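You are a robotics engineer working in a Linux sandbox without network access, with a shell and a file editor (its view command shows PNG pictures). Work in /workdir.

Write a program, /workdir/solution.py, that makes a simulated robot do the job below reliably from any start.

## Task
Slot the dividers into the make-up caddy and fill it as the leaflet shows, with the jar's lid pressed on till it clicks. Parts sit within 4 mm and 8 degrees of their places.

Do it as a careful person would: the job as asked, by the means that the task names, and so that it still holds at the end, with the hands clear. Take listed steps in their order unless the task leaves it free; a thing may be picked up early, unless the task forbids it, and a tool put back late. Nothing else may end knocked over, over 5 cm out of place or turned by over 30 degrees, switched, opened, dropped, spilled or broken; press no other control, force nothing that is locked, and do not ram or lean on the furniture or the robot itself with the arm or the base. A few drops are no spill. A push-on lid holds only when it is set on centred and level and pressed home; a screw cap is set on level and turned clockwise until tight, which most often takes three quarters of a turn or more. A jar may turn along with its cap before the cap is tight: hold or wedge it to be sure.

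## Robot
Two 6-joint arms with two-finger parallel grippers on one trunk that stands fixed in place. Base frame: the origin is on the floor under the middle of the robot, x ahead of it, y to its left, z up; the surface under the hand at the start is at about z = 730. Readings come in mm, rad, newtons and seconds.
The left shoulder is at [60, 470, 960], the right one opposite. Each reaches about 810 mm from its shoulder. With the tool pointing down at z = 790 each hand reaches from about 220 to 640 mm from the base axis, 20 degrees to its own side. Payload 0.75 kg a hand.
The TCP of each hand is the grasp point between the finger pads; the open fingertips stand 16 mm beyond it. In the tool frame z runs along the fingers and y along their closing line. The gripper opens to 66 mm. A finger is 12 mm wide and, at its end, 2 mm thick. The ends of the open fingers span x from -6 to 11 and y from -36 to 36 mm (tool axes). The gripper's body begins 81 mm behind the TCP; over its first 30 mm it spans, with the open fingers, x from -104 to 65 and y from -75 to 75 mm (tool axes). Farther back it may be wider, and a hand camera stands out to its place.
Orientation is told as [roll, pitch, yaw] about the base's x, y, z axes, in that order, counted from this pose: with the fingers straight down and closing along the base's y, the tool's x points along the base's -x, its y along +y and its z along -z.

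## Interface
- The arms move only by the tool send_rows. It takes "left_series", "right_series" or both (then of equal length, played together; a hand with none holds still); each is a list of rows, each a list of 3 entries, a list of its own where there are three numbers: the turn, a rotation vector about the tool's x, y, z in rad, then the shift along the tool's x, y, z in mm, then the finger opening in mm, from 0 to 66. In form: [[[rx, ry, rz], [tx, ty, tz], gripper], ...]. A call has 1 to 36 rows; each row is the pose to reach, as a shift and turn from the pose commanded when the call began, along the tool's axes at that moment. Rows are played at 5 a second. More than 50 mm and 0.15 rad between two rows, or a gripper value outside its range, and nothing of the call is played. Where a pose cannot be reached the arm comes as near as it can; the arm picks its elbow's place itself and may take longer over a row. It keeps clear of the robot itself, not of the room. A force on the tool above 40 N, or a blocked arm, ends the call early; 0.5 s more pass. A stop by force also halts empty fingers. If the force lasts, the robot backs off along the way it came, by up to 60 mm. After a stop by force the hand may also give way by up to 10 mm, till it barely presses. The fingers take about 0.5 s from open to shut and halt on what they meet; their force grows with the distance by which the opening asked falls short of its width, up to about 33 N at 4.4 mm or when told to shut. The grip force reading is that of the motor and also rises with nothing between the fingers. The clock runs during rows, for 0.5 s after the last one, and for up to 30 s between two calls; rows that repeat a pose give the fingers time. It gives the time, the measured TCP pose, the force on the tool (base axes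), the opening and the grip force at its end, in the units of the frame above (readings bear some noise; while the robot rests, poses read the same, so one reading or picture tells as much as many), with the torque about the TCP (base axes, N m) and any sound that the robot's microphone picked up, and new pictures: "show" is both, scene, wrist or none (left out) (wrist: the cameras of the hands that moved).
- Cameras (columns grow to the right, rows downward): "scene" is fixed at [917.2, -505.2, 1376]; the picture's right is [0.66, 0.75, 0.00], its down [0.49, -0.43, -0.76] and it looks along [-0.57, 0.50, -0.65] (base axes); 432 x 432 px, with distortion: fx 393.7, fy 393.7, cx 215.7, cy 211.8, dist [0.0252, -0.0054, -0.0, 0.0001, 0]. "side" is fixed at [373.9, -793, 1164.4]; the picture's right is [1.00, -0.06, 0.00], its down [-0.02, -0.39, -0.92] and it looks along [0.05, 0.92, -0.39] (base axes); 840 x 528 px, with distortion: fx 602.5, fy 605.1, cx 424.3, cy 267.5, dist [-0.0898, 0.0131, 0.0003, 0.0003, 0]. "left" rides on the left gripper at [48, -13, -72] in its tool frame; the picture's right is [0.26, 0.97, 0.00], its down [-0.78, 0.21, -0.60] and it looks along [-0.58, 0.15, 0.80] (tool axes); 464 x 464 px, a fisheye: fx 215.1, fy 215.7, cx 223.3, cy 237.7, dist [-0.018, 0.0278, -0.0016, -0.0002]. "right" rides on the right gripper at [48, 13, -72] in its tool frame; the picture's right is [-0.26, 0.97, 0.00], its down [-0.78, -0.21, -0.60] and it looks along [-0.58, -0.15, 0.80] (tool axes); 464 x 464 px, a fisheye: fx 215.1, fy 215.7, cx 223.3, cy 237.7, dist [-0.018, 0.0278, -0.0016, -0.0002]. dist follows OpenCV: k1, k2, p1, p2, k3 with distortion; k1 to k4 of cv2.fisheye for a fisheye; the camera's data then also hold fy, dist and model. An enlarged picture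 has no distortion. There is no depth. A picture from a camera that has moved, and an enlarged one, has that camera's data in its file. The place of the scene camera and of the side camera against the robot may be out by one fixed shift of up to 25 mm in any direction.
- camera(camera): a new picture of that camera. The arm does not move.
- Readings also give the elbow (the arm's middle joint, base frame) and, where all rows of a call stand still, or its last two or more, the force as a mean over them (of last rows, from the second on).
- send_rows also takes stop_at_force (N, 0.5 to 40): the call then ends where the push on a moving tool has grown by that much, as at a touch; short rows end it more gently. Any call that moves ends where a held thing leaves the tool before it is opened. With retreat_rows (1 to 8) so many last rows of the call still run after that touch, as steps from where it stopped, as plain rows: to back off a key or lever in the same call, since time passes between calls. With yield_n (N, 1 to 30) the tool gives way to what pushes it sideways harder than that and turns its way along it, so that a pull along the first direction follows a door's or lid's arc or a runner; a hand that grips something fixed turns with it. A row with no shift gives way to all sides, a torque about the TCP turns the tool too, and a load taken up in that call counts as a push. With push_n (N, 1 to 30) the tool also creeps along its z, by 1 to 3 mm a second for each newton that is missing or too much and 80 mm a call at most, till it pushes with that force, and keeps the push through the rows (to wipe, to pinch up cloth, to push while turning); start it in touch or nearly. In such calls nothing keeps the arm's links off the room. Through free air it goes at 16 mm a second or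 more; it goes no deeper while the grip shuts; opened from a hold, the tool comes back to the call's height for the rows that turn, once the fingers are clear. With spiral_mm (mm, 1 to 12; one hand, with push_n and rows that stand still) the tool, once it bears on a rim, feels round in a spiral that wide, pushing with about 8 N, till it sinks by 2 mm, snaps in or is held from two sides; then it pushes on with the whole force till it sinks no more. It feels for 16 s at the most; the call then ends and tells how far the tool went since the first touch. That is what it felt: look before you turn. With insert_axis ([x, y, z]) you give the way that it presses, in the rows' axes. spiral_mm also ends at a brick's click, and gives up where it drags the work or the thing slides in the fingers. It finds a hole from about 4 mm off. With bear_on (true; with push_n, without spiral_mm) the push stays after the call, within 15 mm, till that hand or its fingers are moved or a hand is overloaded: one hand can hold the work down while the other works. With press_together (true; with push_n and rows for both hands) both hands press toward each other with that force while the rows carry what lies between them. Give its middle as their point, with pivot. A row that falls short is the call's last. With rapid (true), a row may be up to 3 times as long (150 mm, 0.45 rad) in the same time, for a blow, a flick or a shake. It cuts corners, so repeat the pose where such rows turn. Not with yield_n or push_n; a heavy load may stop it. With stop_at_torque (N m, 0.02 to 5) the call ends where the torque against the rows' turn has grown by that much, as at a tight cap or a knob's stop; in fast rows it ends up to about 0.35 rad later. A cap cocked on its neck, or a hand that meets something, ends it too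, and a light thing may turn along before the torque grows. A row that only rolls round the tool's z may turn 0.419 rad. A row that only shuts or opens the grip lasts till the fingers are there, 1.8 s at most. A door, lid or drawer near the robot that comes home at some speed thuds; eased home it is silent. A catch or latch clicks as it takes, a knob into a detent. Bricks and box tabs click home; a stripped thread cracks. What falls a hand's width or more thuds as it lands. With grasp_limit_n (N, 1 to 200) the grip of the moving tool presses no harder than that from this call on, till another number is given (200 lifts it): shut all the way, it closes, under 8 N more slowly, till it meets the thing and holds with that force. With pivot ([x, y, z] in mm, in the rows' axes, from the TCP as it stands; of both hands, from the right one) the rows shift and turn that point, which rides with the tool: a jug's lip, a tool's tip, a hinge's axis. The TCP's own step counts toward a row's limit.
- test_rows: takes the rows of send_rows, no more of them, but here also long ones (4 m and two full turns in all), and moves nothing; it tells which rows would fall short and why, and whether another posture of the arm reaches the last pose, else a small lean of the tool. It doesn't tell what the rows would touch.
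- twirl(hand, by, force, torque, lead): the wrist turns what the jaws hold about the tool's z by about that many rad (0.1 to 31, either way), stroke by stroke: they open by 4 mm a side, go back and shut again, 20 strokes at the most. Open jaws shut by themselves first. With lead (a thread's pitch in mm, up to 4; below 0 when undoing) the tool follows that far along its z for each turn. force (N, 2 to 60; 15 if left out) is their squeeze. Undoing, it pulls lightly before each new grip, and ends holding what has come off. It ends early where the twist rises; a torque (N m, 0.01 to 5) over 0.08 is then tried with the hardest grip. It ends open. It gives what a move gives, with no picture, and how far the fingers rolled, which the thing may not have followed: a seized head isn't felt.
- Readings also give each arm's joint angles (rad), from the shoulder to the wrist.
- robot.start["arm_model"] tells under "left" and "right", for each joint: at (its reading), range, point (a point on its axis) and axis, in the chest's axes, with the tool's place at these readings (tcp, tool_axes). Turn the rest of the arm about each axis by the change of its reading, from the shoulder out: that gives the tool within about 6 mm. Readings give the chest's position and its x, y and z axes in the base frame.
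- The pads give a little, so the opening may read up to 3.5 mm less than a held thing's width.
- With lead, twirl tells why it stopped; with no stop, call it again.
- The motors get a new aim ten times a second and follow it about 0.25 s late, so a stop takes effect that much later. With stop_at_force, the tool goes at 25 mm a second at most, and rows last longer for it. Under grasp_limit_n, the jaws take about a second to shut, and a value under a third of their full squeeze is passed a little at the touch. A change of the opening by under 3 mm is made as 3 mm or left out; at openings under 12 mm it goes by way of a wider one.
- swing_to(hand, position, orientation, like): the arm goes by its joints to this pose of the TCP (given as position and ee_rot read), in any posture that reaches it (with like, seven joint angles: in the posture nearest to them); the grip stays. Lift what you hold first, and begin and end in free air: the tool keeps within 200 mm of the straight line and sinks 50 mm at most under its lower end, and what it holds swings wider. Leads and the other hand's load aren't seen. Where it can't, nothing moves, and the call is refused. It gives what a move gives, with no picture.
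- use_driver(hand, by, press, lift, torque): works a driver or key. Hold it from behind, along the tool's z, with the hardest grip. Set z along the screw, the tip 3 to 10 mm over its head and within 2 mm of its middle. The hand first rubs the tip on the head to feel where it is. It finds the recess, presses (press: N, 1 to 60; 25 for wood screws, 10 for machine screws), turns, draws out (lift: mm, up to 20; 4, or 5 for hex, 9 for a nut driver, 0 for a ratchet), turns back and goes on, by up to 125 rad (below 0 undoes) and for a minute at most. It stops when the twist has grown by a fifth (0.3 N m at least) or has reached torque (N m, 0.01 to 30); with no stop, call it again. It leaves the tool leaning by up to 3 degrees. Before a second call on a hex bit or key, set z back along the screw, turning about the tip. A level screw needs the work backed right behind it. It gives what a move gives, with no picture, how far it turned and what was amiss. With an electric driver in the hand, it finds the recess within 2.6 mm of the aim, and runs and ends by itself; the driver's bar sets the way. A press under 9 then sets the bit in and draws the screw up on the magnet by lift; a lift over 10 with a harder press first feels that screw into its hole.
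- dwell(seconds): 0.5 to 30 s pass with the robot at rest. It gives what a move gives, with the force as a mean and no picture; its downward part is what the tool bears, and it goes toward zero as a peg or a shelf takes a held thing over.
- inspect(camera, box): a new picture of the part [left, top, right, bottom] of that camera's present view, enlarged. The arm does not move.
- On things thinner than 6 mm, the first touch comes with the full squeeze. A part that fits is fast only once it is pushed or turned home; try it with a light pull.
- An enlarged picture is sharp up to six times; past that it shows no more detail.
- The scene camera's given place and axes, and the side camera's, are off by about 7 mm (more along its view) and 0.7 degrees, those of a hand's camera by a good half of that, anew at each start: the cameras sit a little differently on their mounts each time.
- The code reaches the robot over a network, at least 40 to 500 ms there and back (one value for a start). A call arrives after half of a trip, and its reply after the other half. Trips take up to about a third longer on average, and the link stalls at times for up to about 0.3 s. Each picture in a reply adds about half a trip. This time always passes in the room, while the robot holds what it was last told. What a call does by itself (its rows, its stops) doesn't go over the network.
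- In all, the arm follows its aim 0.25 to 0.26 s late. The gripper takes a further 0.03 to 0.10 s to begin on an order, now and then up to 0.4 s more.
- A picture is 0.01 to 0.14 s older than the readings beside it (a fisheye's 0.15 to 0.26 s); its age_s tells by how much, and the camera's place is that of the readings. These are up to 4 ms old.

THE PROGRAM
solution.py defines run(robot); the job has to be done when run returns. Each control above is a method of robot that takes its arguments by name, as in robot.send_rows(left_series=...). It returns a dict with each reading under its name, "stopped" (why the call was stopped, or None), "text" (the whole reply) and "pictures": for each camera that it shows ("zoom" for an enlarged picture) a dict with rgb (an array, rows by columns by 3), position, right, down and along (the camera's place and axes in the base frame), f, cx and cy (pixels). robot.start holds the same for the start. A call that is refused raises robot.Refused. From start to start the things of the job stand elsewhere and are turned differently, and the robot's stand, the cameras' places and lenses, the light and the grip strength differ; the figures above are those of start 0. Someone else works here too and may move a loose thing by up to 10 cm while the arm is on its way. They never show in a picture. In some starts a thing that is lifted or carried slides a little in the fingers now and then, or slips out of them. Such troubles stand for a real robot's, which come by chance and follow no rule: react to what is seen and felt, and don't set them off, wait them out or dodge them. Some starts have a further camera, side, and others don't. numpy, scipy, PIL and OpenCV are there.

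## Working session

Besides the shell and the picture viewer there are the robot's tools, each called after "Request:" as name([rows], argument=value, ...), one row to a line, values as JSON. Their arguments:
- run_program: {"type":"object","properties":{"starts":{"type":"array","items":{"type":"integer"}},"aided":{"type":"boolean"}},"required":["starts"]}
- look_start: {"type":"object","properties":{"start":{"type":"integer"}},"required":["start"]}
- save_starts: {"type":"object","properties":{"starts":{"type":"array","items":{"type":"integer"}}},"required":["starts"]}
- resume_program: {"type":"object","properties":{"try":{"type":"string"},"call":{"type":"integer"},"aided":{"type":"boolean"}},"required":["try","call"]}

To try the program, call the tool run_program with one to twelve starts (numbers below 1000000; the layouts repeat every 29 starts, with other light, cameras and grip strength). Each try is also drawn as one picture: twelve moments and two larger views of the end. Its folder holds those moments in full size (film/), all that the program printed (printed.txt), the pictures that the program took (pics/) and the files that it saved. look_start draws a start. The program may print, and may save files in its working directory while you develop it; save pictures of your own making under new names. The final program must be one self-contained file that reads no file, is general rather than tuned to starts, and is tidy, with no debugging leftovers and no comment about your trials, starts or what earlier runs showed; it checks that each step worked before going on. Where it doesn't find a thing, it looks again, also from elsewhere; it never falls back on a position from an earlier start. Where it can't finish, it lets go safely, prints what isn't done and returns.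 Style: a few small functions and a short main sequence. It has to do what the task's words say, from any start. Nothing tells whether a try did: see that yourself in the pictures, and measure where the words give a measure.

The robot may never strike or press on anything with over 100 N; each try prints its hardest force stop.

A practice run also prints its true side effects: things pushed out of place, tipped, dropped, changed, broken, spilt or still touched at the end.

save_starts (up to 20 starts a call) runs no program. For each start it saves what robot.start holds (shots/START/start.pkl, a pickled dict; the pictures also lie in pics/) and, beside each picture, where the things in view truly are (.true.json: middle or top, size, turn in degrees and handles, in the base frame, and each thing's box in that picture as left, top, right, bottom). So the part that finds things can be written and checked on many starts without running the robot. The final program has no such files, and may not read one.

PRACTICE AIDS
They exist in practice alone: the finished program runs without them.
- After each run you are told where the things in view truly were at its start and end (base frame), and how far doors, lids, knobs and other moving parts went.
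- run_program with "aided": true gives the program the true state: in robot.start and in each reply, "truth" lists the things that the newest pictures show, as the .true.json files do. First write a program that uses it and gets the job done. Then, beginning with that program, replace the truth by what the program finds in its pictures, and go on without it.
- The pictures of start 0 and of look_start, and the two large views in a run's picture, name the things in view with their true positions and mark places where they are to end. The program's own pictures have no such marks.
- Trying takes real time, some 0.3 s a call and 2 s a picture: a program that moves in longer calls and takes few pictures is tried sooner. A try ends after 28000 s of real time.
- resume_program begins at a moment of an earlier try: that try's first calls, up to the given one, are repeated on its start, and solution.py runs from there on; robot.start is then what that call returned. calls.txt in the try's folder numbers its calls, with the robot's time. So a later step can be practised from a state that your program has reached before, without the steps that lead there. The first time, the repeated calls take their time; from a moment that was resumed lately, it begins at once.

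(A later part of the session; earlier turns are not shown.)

Request:
run_program(starts=[119,120,123,126,128,129,132,134,137,141,143,144], aided=true)

```text
start 119: the program ran to its end; ended at 1331 s after 650 calls; force stops 0; side effects: none; picture: runs/018_start119/film.png
truly, at the start (base frame, mm): short divider middle [338.0, 310.0, 758.0], turned 6.0 degrees; short divider middle [343.0, 261.0, 758.0], turned 6.0 degrees; handle divider middle [333.0, 360.0, 788.0], turned 6.0 degrees; lipstick holder middle [264.0, 192.0, 766.0], turned -165.0 degrees; gold lipstick middle [207.0, 286.0, 775.0], turned -129.0 degrees; gold lipstick middle [367.0, 198.0, 775.0], turned 100.0 degrees; gold lipstick middle [236.0, -126.0, 775.0], turned -87.0 degrees; gold lipstick middle [231.0, -185.0, 775.0], turned 68.0 degrees; brush stand middle [535.0, 86.0, 765.0], turned -3.0 degrees; blusher brush middle [513.0, -268.0, 807.0], turned -84.0 degrees; cotton pad jar middle [374.0, -137.0, 769.0], turned -1.0 degrees; toner bottle middle [639.0, -94.0, 756.0], turned -85.0 degrees; cologne bottle middle [395.0, -345.0, 776.0], turned 66.0 degrees; cold cream jar middle [253.0, 9.0, 769.0], turned -95.0 degrees; jar lid middle [403.0, -229.0, 753.0], turned -84.0 degrees; caddy tray middle [410.0, 48.0, 756.0], turned -84.0 degrees
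truly, at the end (base frame, mm): short divider middle [407.0, 84.0, 764.0], turned 6.0 degrees; short divider middle [415.0, 9.0, 764.0], turned 6.0 degrees; handle divider middle [410.0, 46.0, 794.0], turned -84.0 degrees; lipstick holder middle [369.0, 118.0, 772.0], turned -84.0 degrees; gold lipstick middle [384.0, 106.0, 807.0], turned 17.0 degrees; gold lipstick middle [382.0, 133.0, 807.0], turned 32.0 degrees; gold lipstick middle [355.0, 103.0, 807.0], turned 18.0 degrees; gold lipstick middle [353.0, 130.0, 807.0], turned 126.0 degrees; brush stand middle [438.0, 128.0, 774.0], turned -88.0 degrees; blusher brush middle [438.0, 127.0, 827.0], turned -16.0 degrees; cotton pad jar middle [455.0, -25.0, 775.0], turned 137.0 degrees; toner bottle middle [446.0, 50.0, 805.0], turned -121.0 degrees; cologne bottle middle [376.0, 43.0, 788.0], turned 147.0 degrees; cold cream jar middle [383.0, -32.0, 775.0], turned -144.0 degrees; jar lid middle [455.0, -25.0, 812.0], turned 11.0 degrees
Setback: the cologne bottle is not where it was
The caddy is complete.
calls 650 t 1330 cpu 174

start 120: the program ran to its end; ended at 2459 s after 1066 calls; force stops 0; side effects: none; picture: runs/018_start120/film.png
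truly, at the start (base frame, mm): short divider middle [427.0, 435.0, 758.0], turned 3.0 degrees; short divider middle [430.0, 385.0, 758.0], turned 3.0 degrees; handle divider middle [424.0, 485.0, 788.0], turned 3.0 degrees; lipstick holder middle [597.0, 432.0, 764.0], turned 145.0 degrees; gold lipstick middle [282.0, 349.0, 775.0], turned 39.0 degrees; gold lipstick middle [277.0, 392.0, 775.0], turned -119.0 degrees; gold lipstick middle [396.0, 40.0, 775.0], turned 4.0 degrees; gold lipstick middle [312.0, 103.0, 775.0], turned -151.0 degrees; brush stand middle [538.0, 338.0, 768.0], turned -87.0 degrees; blusher brush middle [578.0, -150.0, 807.0], turned -87.0 degrees; cotton pad jar middle [492.0, -27.0, 769.0], turned 105.0 degrees; toner bottle middle [563.0, 4.0, 799.0], turned -87.0 degrees; cologne bottle middle [574.0, -246.0, 772.0], turned 178.0 degrees; cold cream jar middle [337.0, -60.0, 769.0], turned 128.0 degrees; jar lid middle [470.0, -107.0, 753.0], turned -87.0 degrees; caddy tray middle [488.0, 170.0, 756.0], turned -87.0 degrees
truly, at the end (base frame, mm): short divider middle [483.0, 203.0, 764.0], turned 4.0 degrees; short divider middle [489.0, 127.0, 764.0], turned 4.0 degrees; handle divider middle [486.0, 166.0, 794.0], turned -86.0 degrees; lipstick holder middle [447.0, 239.0, 772.0], turned -173.0 degrees; gold lipstick middle [431.0, 252.0, 807.0], turned 132.0 degrees; gold lipstick middle [459.0, 254.0, 807.0], turned 90.0 degrees; gold lipstick middle [433.0, 223.0, 807.0], turned 61.0 degrees; gold lipstick middle [463.0, 226.0, 807.0], turned -84.0 degrees; brush stand middle [518.0, 244.0, 774.0], turned -161.0 degrees; blusher brush middle [517.0, 243.0, 827.0], turned 24.0 degrees; cotton pad jar middle [526.0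, 94.0, 775.0], turned 84.0 degrees; toner bottle middle [522.0, 168.0, 805.0], turned -29.0 degrees; cologne bottle middle [450.0, 164.0, 788.0], turned -99.0 degrees; cold cream jar middle [455.0, 87.0, 775.0], turned -129.0 degrees; jar lid middle [526.0, 94.0, 812.0], turned -12.0 degrees; purple work board middle [442.0, 167.0, 752.0], turned -87.0 degrees
solution.py:1216: RuntimeWarning: covariance is not symmetric positive-semidefinite.
  view.pose = nudged(view.pose, DICE.multivariate_normal(np.zeros(6), view.cov) * (attempt > 1))
The caddy is complete.
calls 1066 t 2459 cpu 316

start 123: the program ran to its end; ended at 2478 s after 1100 calls; force stops 0; side effects: none; picture: runs/018_start123/film.png
truly, at the start (base frame, mm): short divider middle [537.0, 226.0, 758.0], turned -9.0 degrees; short divider middle [529.0, 177.0, 758.0], turned -9.0 degrees; handle divider middle [544.0, 276.0, 788.0], turned -9.0 degrees; lipstick holder middle [402.0, 192.0, 766.0], turned -35.0 degrees; gold lipstick middle [568.0, 359.0, 740.0], turned 167.0 degrees; gold lipstick middle [488.0, 124.0, 775.0], turned -170.0 degrees; gold lipstick middle [330.0, -131.0, 775.0], turned -173.0 degrees; gold lipstick middle [629.0, -141.0, 775.0], turned -7.0 degrees; brush stand middle [681.0, 132.0, 768.0], turned 12.0 degrees; blusher brush middle [557.0, -377.0, 807.0], turned -99.0 degrees; cotton pad jar middle [509.0, -221.0, 769.0], turned 171.0 degrees; toner bottle middle [687.0, -249.0, 756.0], turned 77.0 degrees; cologne bottle middle [563.0, -307.0, 782.0], turned -99.0 degrees; cold cream jar middle [328.0, -239.0, 769.0], turned -31.0 degrees; jar lid middle [462.0, -312.0, 753.0], turned -99.0 degrees; purple work board middle [495.0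, -38.0, 752.0], turned -99.0 degrees
truly, at the end (base frame, mm): short divider middle [548.0, -8.0, 764.0], turned -9.0 degrees; short divider middle [536.0, -83.0, 764.0], turned 171.0 degrees; handle divider middle [543.0, -46.0, 794.0], turned -99.0 degrees; lipstick holder middle [521.0, 36.0, 772.0], turned 81.0 degrees; gold lipstick middle [568.0, 359.0, 740.0], turned 167.0 degrees; gold lipstick middle [533.0, 20.0, 807.0], turned -124.0 degrees; gold lipstick middle [537.0, 49.0, 807.0], turned -166.0 degrees; gold lipstick middle [503.0, 24.0, 807.0], turned -49.0 degrees; brush stand middle [589.0, 23.0, 774.0], turned -36.0 degrees; blusher brush middle [589.0, 23.0, 827.0], turned -152.0 degrees; cotton pad jar middle [565.0, -126.0, 775.0], turned -120.0 degrees; toner bottle middle [579.0, -52.0, 805.0], turned 15.0 degrees; cologne bottle middle [508.0, -38.0, 788.0], turned -53.0 degrees; cold cream jar middle [494.0, -115.0, 775.0], turned 34.0 degrees; jar lid middle [565.0, -126.0, 812.0], turned -21.0 degrees
Setback: the gold lipstick or its place is not to be seen
Setback: the fingers shut to 0.0 mm on the gold lipstick
Setback: the fingers shut to 0.0 mm on the gold lipstick
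Setback: the fingers shut to 0.0 mm on the gold lipstick
Setback: the fingers shut to 0.0 mm on the gold lipstick
Setback: the fingers shut to 0.0 mm on the gold lipstick
Setback: the fingers shut to 0.0 mm on the gold lipstick
Setback: the fingers shut to 0.0 mm on the gold lipstick
Setback: the fingers shut to 0.0 mm on the gold lipstick
Setback: the fingers shut to 0.0 mm on the gold lipstick
Setback: the fingers shut to 0.0 mm on the gold lipstick
Setback: the fingers shut to 0.0 mm on the gold lipstick
Not done: gold lipstick
calls 1100 t 2478 cpu 405

start 126: the program ran to its end; ended at 1238 s after 671 calls; force stops 0; side effects: none; picture: runs/018_start126/film.png
truly, at the start (base frame, mm): short divider middle [425.0, 300.0, 758.0], turned -2.0 degrees; short divider middle [424.0, 250.0, 758.0], turned -2.0 degrees; handle divider middle [427.0, 350.0, 788.0], turned -2.0 degrees; lipstick holder middle [369.0, 203.0, 766.0], turned -79.0 degrees; gold lipstick middle [528.0, 179.0, 775.0], turned -76.0 degrees; gold lipstick middle [612.0, 12.0, 740.0], turned 84.0 degrees; gold lipstick middle [267.0, -102.0, 775.0], turned -69.0 degrees; gold lipstick middle [368.0, -120.0, 775.0], turned 88.0 degrees; brush stand middle [461.0, 198.0, 768.0], turned 92.0 degrees; blusher brush middle [522.0, -296.0, 807.0], turned -92.0 degrees; cotton pad jar middle [421.0, -148.0, 769.0], turned -92.0 degrees; toner bottle middle [522.0, -141.0, 799.0], turned -92.0 degrees; cologne bottle middle [523.0, -362.0, 772.0], turned 0.0 degrees; cold cream jar middle [292.0, -188.0, 769.0], turned 35.0 degrees; jar lid middle [418.0, -243.0, 753.0], turned -92.0 degrees; purple work board middle [417.0, 32.0, 752.0], turned -92.0 degrees
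truly, at the end (base frame, mm): short divider middle [466.0, 59.0, 764.0], turned -1.0 degrees; short divider middle [465.0, -16.0, 764.0], turned -1.0 degrees; handle divider middle [466.0, 21.0, 794.0], turned -91.0 degrees; lipstick holder middle [433.0, 97.0, 772.0], turned -1.0 degrees; gold lipstick middle [446.0, 82.0, 807.0], turned -26.0 degrees; gold lipstick middle [418.0, 83.0, 807.0], turned 113.0 degrees; gold lipstick middle [447.0, 111.0, 807.0], turned -80.0 degrees; gold lipstick middle [418.0, 112.0, 807.0], turned 103.0 degrees; brush stand middle [502.0, 98.0, 774.0], turned 44.0 degrees; blusher brush middle [503.0, 98.0, 827.0], turned -15.0 degrees; cotton pad jar middle [500.0, -55.0, 775.0], turned -142.0 degrees; toner bottle middle [503.0, 24.0, 805.0], turned -138.0 degrees; cologne bottle middle [431.0, 22.0, 788.0], turned 77.0 degrees; cold cream jar middle [431.0, -53.0, 775.0], turned -34.0 degrees; jar lid middle [500.0, -55.0, 812.0], turned -9.0 degrees
Setback: the cold cream jar is not where it was
The caddy is complete.
calls 671 t 1238 cpu 186

start 128: the program ran to its end; ended at 1408 s after 682 calls; force stops 0; side effects: none; picture: runs/018_start128/film.png
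truly, at the start (base frame, mm): short divider middle [462.0, 224.0, 758.0], turned -5.0 degrees; short divider middle [457.0, 174.0, 758.0], turned -5.0 degrees; handle divider middle [466.0, 273.0, 788.0], turned -5.0 degrees; lipstick holder middle [327.0, 156.0, 766.0], turned -36.0 degrees; gold lipstick middle [656.0, 192.0, 740.0], turned 82.0 degrees; gold lipstick middle [623.0, 45.0, 765.0], turned 74.0 degrees; gold lipstick middle [282.0, -57.0, 775.0], turned 64.0 degrees; gold lipstick middle [633.0, -73.0, 740.0], turned 82.0 degrees; brush stand middle [584.0, 115.0, 768.0], turned 164.0 degrees; blusher brush middle [525.0, -377.0, 807.0], turned -95.0 degrees; cotton pad jar middle [433.0, -224.0, 769.0], turned -95.0 degrees; toner bottle middle [524.0, -244.0, 799.0], turned 2.0 degrees; cologne bottle middle [540.0, -449.0, 772.0], turned 88.0 degrees; cold cream jar middle [296.0, -169.0, 769.0], turned 56.0 degrees; jar lid middle [425.0, -318.0, 753.0], turned -95.0 degrees; purple work board middle [439.0, -43.0, 752.0], turned -95.0 degrees
truly, at the end (base frame, mm): short divider middle [488.0, -9.0, 764.0], turned -5.0 degrees; short divider middle [482.0, -84.0, 764.0], turned 175.0 degrees; handle divider middle [485.0, -47.0, 794.0], turned -95.0 degrees; lipstick holder middle [457.0, 32.0, 772.0], turned -5.0 degrees; gold lipstick middle [472.0, 45.0, 807.0], turned 13.0 degrees; gold lipstick middle [471.0, 17.0, 807.0], turned 120.0 degrees; gold lipstick middle [444.0, 47.0, 807.0], turned 63.0 degrees; gold lipstick middle [442.0, 19.0, 807.0], turned -93.0 degrees; brush stand middle [527.0, 26.0, 774.0], turned 143.0 degrees; blusher brush middle [527.0, 27.0, 827.0], turned -154.0 degrees; cotton pad jar middle [514.0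, -126.0, 775.0], turned -70.0 degrees; toner bottle middle [521.0, -49.0, 805.0], turned -42.0 degrees; cologne bottle middle [449.0, -43.0, 788.0], turned 54.0 degrees; cold cream jar middle [443.0, -120.0, 775.0], turned -1.0 degrees; jar lid middle [514.0, -126.0, 812.0], turned -131.0 degrees
The caddy is complete.
calls 682 t 1408 cpu 186

start 129: the program ran to its end; ended at 2731 s after 1562 calls; force stops 0; side effects: none; picture: runs/018_start129/film.png
truly, at the start (base frame, mm): short divider middle [462.0, 197.0, 758.0], turned -3.0 degrees; short divider middle [459.0, 147.0, 758.0], turned -3.0 degrees; handle divider middle [464.0, 247.0, 788.0], turned -3.0 degrees; lipstick holder middle [346.0, 205.0, 766.0], turned 93.0 degrees; gold lipstick middle [278.0, -51.0, 765.0], turned -173.0 degrees; gold lipstick middle [597.0, -30.0, 775.0], turned 104.0 degrees; gold lipstick middle [436.0, -227.0, 775.0], turned -53.0 degrees; gold lipstick middle [649.0, -134.0, 740.0], turned 87.0 degrees; brush stand middle [594.0, 137.0, 768.0], turned -145.0 degrees; blusher brush middle [547.0, -401.0, 807.0], turned -93.0 degrees; cotton pad jar middle [334.0, -187.0, 769.0], turned -25.0 degrees; toner bottle middle [550.0, -246.0, 799.0], turned -93.0 degrees; cologne bottle middle [445.0, -462.0, 772.0], turned 27.0 degrees; cold cream jar middle [354.0, -284.0, 769.0], turned 110.0 degrees; jar lid middle [445.0, -346.0, 753.0], turned -93.0 degrees; purple work board middle [448.0, -71.0, 752.0], turned -93.0 degrees
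truly, at the end (base frame, mm): short divider middle [505.0, -18.0, 764.0], turned 0.0 degrees; short divider middle [505.0, -93.0, 764.0], turned -180.0 degrees; handle divider middle [506.0, -56.0, 794.0], turned 90.0 degrees; lipstick holder middle [471.0, 21.0, 772.0], turned 2.0 degrees; gold lipstick middle [457.0, 34.0, 807.0], turned -125.0 degrees; gold lipstick middle [485.0, 8.0, 807.0], turned -111.0 degrees; gold lipstick middle [457.0, 5.0, 807.0], turned -126.0 degrees; gold lipstick middle [486.0, 35.0, 807.0], turned -33.0 degrees; brush stand middle [540.0, 20.0, 774.0], turned -160.0 degrees; blusher brush middle [540.0, 21.0, 827.0], turned -142.0 degrees; cotton pad jar middle [541.0, -131.0, 775.0], turned -79.0 degrees; toner bottle middle [543.0, -55.0, 805.0], turned -125.0 degrees; cologne bottle middle [470.0, -54.0, 788.0], turned -22.0 degrees; cold cream jar middle [469.0, -132.0, 775.0], turned 49.0 degrees; jar lid middle [541.0, -131.0, 812.0], turned -131.0 degrees
solution.py:1216: RuntimeWarning: covariance is not symmetric positive-semidefinite.
  view.pose = nudged(view.pose, DICE.multivariate_normal(np.zeros(6), view.cov) * (attempt > 1))
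Setback: the short divider does not go into its place
Setback: the short divider does not go into its place
Setback: the short divider does not go into its place
Setback: the handle divider does not go into its place
Setback: the closed jar has not stayed in its place
The caddy is complete.
calls 1562 t 2730 cpu 358

start 132: the program ran to its end; ended at 1472 s after 751 calls; force stops 0; side effects: none; picture: runs/018_start132/film.png
truly, at the start (base frame, mm): short divider middle [551.0, 154.0, 758.0], turned -15.0 degrees; short divider middle [539.0, 106.0, 758.0], turned -15.0 degrees; handle divider middle [564.0, 203.0, 788.0], turned -15.0 degrees; lipstick holder middle [441.0, 69.0, 766.0], turned -67.0 degrees; gold lipstick middle [556.0, 47.0, 775.0], turned -1.0 degrees; gold lipstick middle [336.0, -54.0, 775.0], turned 99.0 degrees; gold lipstick middle [333.0, -107.0, 775.0], turned 66.0 degrees; gold lipstick middle [612.0, -202.0, 775.0], turned 124.0 degrees; brush stand middle [512.0, 274.0, 764.0], turned 161.0 degrees; blusher brush middle [512.0, -448.0, 807.0], turned -105.0 degrees; cotton pad jar middle [447.0, -281.0, 769.0], turned -105.0 degrees; toner bottle middle [546.0, -297.0, 799.0], turned -105.0 degrees; cologne bottle middle [456.0, -500.0, 772.0], turned 156.0 degrees; cold cream jar middle [356.0, -227.0, 769.0], turned 168.0 degrees; jar lid middle [423.0, -373.0, 753.0], turned -105.0 degrees; purple work board middle [483.0, -105.0, 752.0], turned -105.0 degrees
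truly, at the end (base frame, mm): short divider middle [541.0, -74.0, 764.0], turned 164.0 degrees; short divider middle [521.0, -147.0, 764.0], turned 164.0 degrees; handle divider middle [531.0, -111.0, 794.0], turned -106.0 degrees; lipstick holder middle [518.0, -28.0, 772.0], turned -105.0 degrees; gold lipstick middle [535.0, -17.0, 807.0], turned -9.0 degrees; gold lipstick middle [501.0, -38.0, 807.0], turned 12.0 degrees; gold lipstick middle [528.0, -47.0, 807.0], turned -25.0 degrees; gold lipstick middle [508.0, -11.0, 807.0], turned 113.0 degrees; brush stand middle [585.0, -48.0, 774.0], turned 47.0 degrees; blusher brush middle [586.0, -47.0, 827.0], turned -24.0 degrees; cotton pad jar middle [546.0, -193.0, 775.0], turned 29.0 degrees; toner bottle middle [565.0, -120.0, 805.0], turned -60.0 degrees; cologne bottle middle [498.0, -102.0, 788.0], turned -118.0 degrees; cold cream jar middle [477.0, -175.0, 775.0], turned -145.0 degrees; jar lid middle [546.0, -193.0, 812.0], turned -13.0 degrees
The caddy is complete.
calls 751 t 1472 cpu 183

start 134: the program ran to its end; ended at 1562 s after 783 calls; force stops 0; side effects: none; picture: runs/018_start134/film.png
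truly, at the start (base frame, mm): short divider middle [338.0, 293.0, 758.0], turned 10.0 degrees; short divider middle [346.0, 243.0, 758.0], turned 10.0 degrees; handle divider middle [330.0, 342.0, 788.0], turned 10.0 degrees; lipstick holder middle [357.0, 404.0, 763.0], turned -85.0 degrees; gold lipstick middle [558.0, 211.0, 740.0], turned 99.0 degrees; gold lipstick middle [456.0, 324.0, 775.0], turned 67.0 degrees; gold lipstick middle [520.0, -179.0, 775.0], turned -77.0 degrees; gold lipstick middle [331.0, -188.0, 775.0], turned 133.0 degrees; brush stand middle [254.0, 76.0, 768.0], turned 88.0 degrees; blusher brush middle [550.0, -273.0, 807.0], turned -80.0 degrees; cotton pad jar middle [416.0, -166.0, 769.0], turned 44.0 degrees; toner bottle middle [632.0, -123.0, 756.0], turned 92.0 degrees; cologne bottle middle [312.0, -279.0, 782.0], turned -130.0 degrees; cold cream jar middle [284.0, -128.0, 769.0], turned -5.0 degrees; jar lid middle [438.0, -241.0, 753.0], turned -80.0 degrees; purple work board middle [383.0, 28.0, 752.0], turned -80.0 degrees
truly, at the end (base frame, mm): short divider middle [423.0, 67.0, 764.0], turned 10.0 degrees; short divider middle [437.0, -8.0, 764.0], turned 10.0 degrees; handle divider middle [430.0, 30.0, 794.0], turned -80.0 degrees; lipstick holder middle [383.0, 97.0, 772.0], turned -168.0 degrees; gold lipstick middle [365.0, 109.0, 807.0], turned -132.0 degrees; gold lipstick middle [371.0, 80.0, 807.0], turned 93.0 degrees; gold lipstick middle [394.0, 114.0, 807.0], turned -38.0 degrees; gold lipstick middle [401.0, 85.0, 807.0], turned -152.0 degrees; brush stand middle [451.0, 109.0, 774.0], turned -9.0 degrees; blusher brush middle [451.0, 110.0, 827.0], turned -12.0 degrees; cotton pad jar middle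 [479.0, -39.0, 775.0], turned 10.0 degrees; toner bottle middle [465.0, 35.0, 805.0], turned 119.0 degrees; cologne bottle middle [394.0, 24.0, 788.0], turned -47.0 degrees; cold cream jar middle [409.0, -51.0, 775.0], turned 51.0 degrees; jar lid middle [479.0, -39.0, 812.0], turned -5.0 degrees
Setback: the gold lipstick does not go into its place
The caddy is complete.
calls 783 t 1562 cpu 217

start 137: the program ran to its end; ended at 1551 s after 701 calls; force stops 0; side effects: none; picture: runs/018_start137/film.png
truly, at the start (base frame, mm): short divider middle [521.0, 156.0, 758.0], turned -8.0 degrees; short divider middle [514.0, 107.0, 758.0], turned -8.0 degrees; handle divider middle [529.0, 206.0, 788.0], turned -8.0 degrees; lipstick holder middle [364.0, 77.0, 766.0], turned 94.0 degrees; gold lipstick middle [661.0, -101.0, 765.0], turned 57.0 degrees; gold lipstick middle [512.0, 59.0, 775.0], turned -4.0 degrees; gold lipstick middle [320.0, -167.0, 775.0], turned -158.0 degrees; gold lipstick middle [339.0, -132.0, 775.0], turned 168.0 degrees; brush stand middle [660.0, 101.0, 768.0], turned -104.0 degrees; blusher brush middle [547.0, -447.0, 807.0], turned -98.0 degrees; cotton pad jar middle [441.0, -298.0, 769.0], turned 131.0 degrees; toner bottle middle [689.0, -303.0, 777.0], turned 90.0 degrees; cologne bottle middle [421.0, -458.0, 782.0], turned 98.0 degrees; cold cream jar middle [335.0, -282.0, 769.0], turned 133.0 degrees; jar lid middle [451.0, -382.0, 753.0], turned -98.0 degrees; purple work board middle [482.0, -109.0, 752.0], turned -98.0 degrees
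truly, at the end (base frame, mm): short divider middle [534.0, -75.0, 764.0], turned 170.0 degrees; short divider middle [521.0, -150.0, 764.0], turned 170.0 degrees; handle divider middle [527.0, -113.0, 794.0], turned -100.0 degrees; lipstick holder middle [507.0, -33.0, 772.0], turned 82.0 degrees; gold lipstick middle [494.0, -17.0, 807.0], turned 30.0 degrees; gold lipstick middle [490.0, -44.0, 807.0], turned 20.0 degrees; gold lipstick middle [523.0, -21.0, 807.0], turned -171.0 degrees; gold lipstick middle [519.0, -48.0, 807.0], turned -106.0 degrees; brush stand middle [575.0, -45.0, 774.0], turned -176.0 degrees; blusher brush middle [575.0, -44.0, 827.0], turned -32.0 degrees; cotton pad jar middle [549.0, -193.0, 775.0], turned -136.0 degrees; toner bottle middle [564.0, -118.0, 805.0], turned 32.0 degrees; cologne bottle middle [494.0, -107.0, 788.0], turned 170.0 degrees; cold cream jar middle [479.0, -181.0, 775.0], turned -162.0 degrees; jar lid middle [549.0, -193.0, 812.0], turned -6.0 degrees
The caddy is complete.
calls 701 t 1551 cpu 199

start 141: the program ran to its end; ended at 1285 s after 595 calls; force stops 0; side effects: none; picture: runs/018_start141/film.png
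truly, at the start (base frame, mm): short divider middle [496.0, 330.0, 758.0], turned -7.0 degrees; short divider middle [490.0, 280.0, 758.0], turned -7.0 degrees; handle divider middle [501.0, 380.0, 788.0], turned -7.0 degrees; lipstick holder middle [347.0, 272.0, 766.0], turned 78.0 degrees; gold lipstick middle [332.0, 185.0, 775.0], turned -168.0 degrees; gold lipstick middle [323.0, 115.0, 775.0], turned 70.0 degrees; gold lipstick middle [386.0, -161.0, 775.0], turned -161.0 degrees; gold lipstick middle [374.0, -58.0, 775.0], turned -10.0 degrees; brush stand middle [660.0, 258.0, 765.0], turned 60.0 degrees; blusher brush middle [540.0, -273.0, 807.0], turned -97.0 degrees; cotton pad jar middle [453.0, -116.0, 769.0], turned -97.0 degrees; toner bottle middle [552.0, -143.0, 799.0], turned -50.0 degrees; cologne bottle middle [504.0, -343.0, 772.0], turned 141.0 degrees; cold cream jar middle [305.0, -109.0, 769.0], turned -39.0 degrees; jar lid middle [441.0, -210.0, 753.0], turned -97.0 degrees; purple work board middle [464.0, 64.0, 752.0], turned -97.0 degrees
truly, at the end (base frame, mm): short divider middle [514.0, 94.0, 764.0], turned -6.0 degrees; short divider middle [506.0, 18.0, 764.0], turned -6.0 degrees; handle divider middle [509.0, 56.0, 794.0], turned -96.0 degrees; lipstick holder middle [483.0, 135.0, 772.0], turned 83.0 degrees; gold lipstick middle [499.0, 147.0, 807.0], turned 100.0 degrees; gold lipstick middle [468.0, 122.0, 807.0], turned 97.0 degrees; gold lipstick middle [471.0, 151.0, 807.0], turned -156.0 degrees; gold lipstick middle [495.0, 120.0, 807.0], turned 24.0 degrees; brush stand middle [554.0, 128.0, 774.0], turned 1.0 degrees; blusher brush middle [553.0, 129.0, 827.0], turned 41.0 degrees; cotton pad jar middle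 [537.0, -22.0, 775.0], turned -42.0 degrees; toner bottle middle [547.0, 53.0, 805.0], turned 0.0 degrees; cologne bottle middle [476.0, 61.0, 788.0], turned 94.0 degrees; cold cream jar middle [466.0, -16.0, 775.0], turned -122.0 degrees; jar lid middle [537.0, -22.0, 812.0], turned -133.0 degrees
The caddy is complete.
calls 595 t 1285 cpu 145

start 143: the program ran to its end; ended at 2498 s after 1129 calls; force stops 0; side effects: none; picture: runs/018_start143/film.png
truly, at the start (base frame, mm): short divider middle [359.0, 313.0, 758.0], turned 2.0 degrees; short divider middle [360.0, 263.0, 758.0], turned 2.0 degrees; handle divider middle [358.0, 363.0, 788.0], turned 2.0 degrees; lipstick holder middle [236.0, 272.0, 766.0], turned -150.0 degrees; gold lipstick middle [430.0, 448.0, 740.0], turned 2.0 degrees; gold lipstick middle [305.0, 183.0, 775.0], turned 45.0 degrees; gold lipstick middle [237.0, -100.0, 775.0], turned -164.0 degrees; gold lipstick middle [319.0, -114.0, 775.0], turned 133.0 degrees; brush stand middle [481.0, 243.0, 768.0], turned -79.0 degrees; blusher brush middle [490.0, -277.0, 807.0], turned -88.0 degrees; cotton pad jar middle [395.0, -151.0, 769.0], turned -102.0 degrees; toner bottle middle [501.0, -121.0, 799.0], turned 149.0 degrees; cologne bottle middle [434.0, -356.0, 772.0], turned -50.0 degrees; cold cream jar middle [304.0, -170.0, 769.0], turned 179.0 degrees; jar lid middle [384.0, -230.0, 753.0], turned -88.0 degrees; caddy tray middle [411.0, 46.0, 756.0], turned -88.0 degrees
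truly, at the end (base frame, mm): short divider middle [412.0, 78.0, 764.0], turned 2.0 degrees; short divider middle [415.0, 2.0, 764.0], turned 2.0 degrees; handle divider middle [413.0, 41.0, 794.0], turned -88.0 degrees; lipstick holder middle [374.0, 115.0, 772.0], turned 2.0 degrees; gold lipstick middle [430.0, 448.0, 740.0], turned 2.0 degrees; gold lipstick middle [389.0, 130.0, 807.0], turned -22.0 degrees; gold lipstick middle [389.0, 101.0, 807.0], turned -89.0 degrees; gold lipstick middle [360.0, 101.0, 807.0], turned -150.0 degrees; brush stand middle [446.0, 118.0, 774.0], turned -172.0 degrees; blusher brush middle [445.0, 117.0, 827.0], turned -148.0 degrees; cotton pad jar middle [453.0, -35.0, 775.0], turned -148.0 degrees; toner bottle middle [450.0, 42.0, 805.0], turned 116.0 degrees; cologne bottle middle [379.0, 40.0, 788.0], turned -102.0 degrees; cold cream jar middle [382.0, -38.0, 775.0], turned 123.0 degrees; jar lid middle [453.0, -35.0, 812.0], turned -161.0 degrees
Setback: the gold lipstick is not where it was
Setback: the gold lipstick is not where it was
Setback: the gold lipstick is not where it was
Setback: the gold lipstick or its place is not to be seen
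Setback: the gold lipstick is not where it was
Setback: the gold lipstick is not where it was
Setback: the gold lipstick or its place is not to be seen
Setback: the fingers shut to 0.0 mm on the gold lipstick
Setback: the fingers shut to 0.0 mm on the gold lipstick
Setback: the fingers shut to 0.0 mm on the gold lipstick
Setback: the fingers shut to 0.0 mm on the gold lipstick
Setback: the fingers shut to 0.0 mm on the gold lipstick
Not done: gold lipstick
calls 1129 t 2498 cpu 468

start 144: the program ran to its end; ended at 1291 s after 627 calls; force stops 0; side effects: none; picture: runs/018_start144/film.png
truly, at the start (base frame, mm): short divider middle [408.0, 303.0, 758.0], turned -3.0 degrees; short divider middle [405.0, 253.0, 758.0], turned -3.0 degrees; handle divider middle [410.0, 352.0, 788.0], turned -3.0 degrees; lipstick holder middle [261.0, 193.0, 766.0], turned -2.0 degrees; gold lipstick middle [438.0, 208.0, 775.0], turned 168.0 degrees; gold lipstick middle [600.0, 257.0, 742.0], turned -79.0 degrees; gold lipstick middle [246.0, -91.0, 775.0], turned 134.0 degrees; gold lipstick middle [377.0, -115.0, 775.0], turned -133.0 degrees; brush stand middle [534.0, 192.0, 768.0], turned -92.0 degrees; blusher brush middle [492.0, -296.0, 807.0], turned -93.0 degrees; cotton pad jar middle [282.0, 30.0, 769.0], turned 38.0 degrees; toner bottle middle [495.0, -141.0, 799.0], turned -93.0 degrees; cologne bottle middle [270.0, -217.0, 782.0], turned 18.0 degrees; cold cream jar middle [308.0, -135.0, 769.0], turned 86.0 degrees; jar lid middle [389.0, -240.0, 753.0], turned -93.0 degrees; caddy tray middle [439.0, 33.0, 756.0], turned -93.0 degrees
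truly, at the end (base frame, mm): short divider middle [441.0, 69.0, 764.0], turned -2.0 degrees; short divider middle [437.0, -7.0, 764.0], turned -2.0 degrees; handle divider middle [439.0, 31.0, 794.0], turned -93.0 degrees; lipstick holder middle [407.0, 108.0, 772.0], turned 87.0 degrees; gold lipstick middle [422.0, 93.0, 807.0], turned -128.0 degrees; gold lipstick middle [394.0, 124.0, 807.0], turned 126.0 degrees; gold lipstick middle [422.0, 122.0, 807.0], turned 145.0 degrees; gold lipstick middle [391.0, 95.0, 807.0], turned -52.0 degrees; brush stand middle [478.0, 105.0, 774.0], turned -117.0 degrees; blusher brush middle [478.0, 105.0, 827.0], turned -115.0 degrees; cotton pad jar middle [472.0, -47.0, 775.0], turned 51.0 degrees; toner bottle middle [474.0, 30.0, 805.0], turned -128.0 degrees; cologne bottle middle [402.0, 32.0, 788.0], turned -84.0 degrees; cold cream jar middle [400.0, -44.0, 775.0], turned 53.0 degrees; jar lid middle [472.0, -47.0, 812.0], turned -10.0 degrees
The caddy is complete.
calls 627 t 1291 cpu 201
```

```bash
cd /workdir && wc -l src/*.py && ls dev runs | head -150
```

```text
  257 src/a_geometry.py
   68 src/b_parts.py
  153 src/c_vision.py
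  202 src/d_search.py
  199 src/e_arm.py
  218 src/f_plan.py
  255 src/g_bench.py
  229 src/h_skills.py
   41 src/i_main.py
 1622 total
dev:
build.sh
cal_0.pkl
cases.py
ev.py
exp1.py
exp2.py
exp3.py
exp4.py
exp5.py
exp_base.py
fake.py
jumps.py
kin.py
lab.py
lag.pkl
layouts.py
lc.sh
lg.sh
mosaic.pkl
ov.py
pic.py
replay.py
sheet.py
side0.npy
side0_zooms.pkl
st.py
sub.py
t1.py
t10.py
t11.py
t12.py
t13.py
t14.py
t15.py
t16.py
t17.py
t18.py
t19.py
t2.py
t20.py
t21.py
t22.py
t23.py
t24.py
t25.py
t26.py
t27.py
t28.py
t29.py
t3.py
t30.py
t31.py
t32.py
t33.py
t34.py
t35.py
t36.py
t37.py
t38.py
t39.py
t4.py
t40.py
t41.py
t42.py
t43.py
t44.py
t45.py
t46.py
t47.py
t5.py
t6.py
t7.py
t8.py
t9.py
tr.py
track.py
trackall.sh
trackrep.py
trackrep2.py
truth.py
world.py
z_dev.py

runs:
003_start0
004_start0
005_start0
006_start0
006_start17
006_start8
007_start12
007_start16
007_start18
007_start19
007_start20
007_start21
007_start24
007_start27
007_start3
007_start4
007_start7
007_start9
008_start0
008_start17
008_start8
009_start1
009_start17
009_start8
010_start0
010_start8
011_start1
011_start17
011_start22
011_start8
013_start0
013_start1
013_start11
013_start17
013_start2
013_start20
013_start22
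013_start3
013_start4
013_start5
013_start6
013_start7
014_start1
015_start100
015_start101
015_start102
015_start103
015_start105
015_start106
015_start108
015_start110
015_start111
015_start96
015_start97
015_start99
018_start119
018_start120
018_start123
018_start126
018_start128
018_start129
018_start132
018_start134
018_start137
018_start141
```

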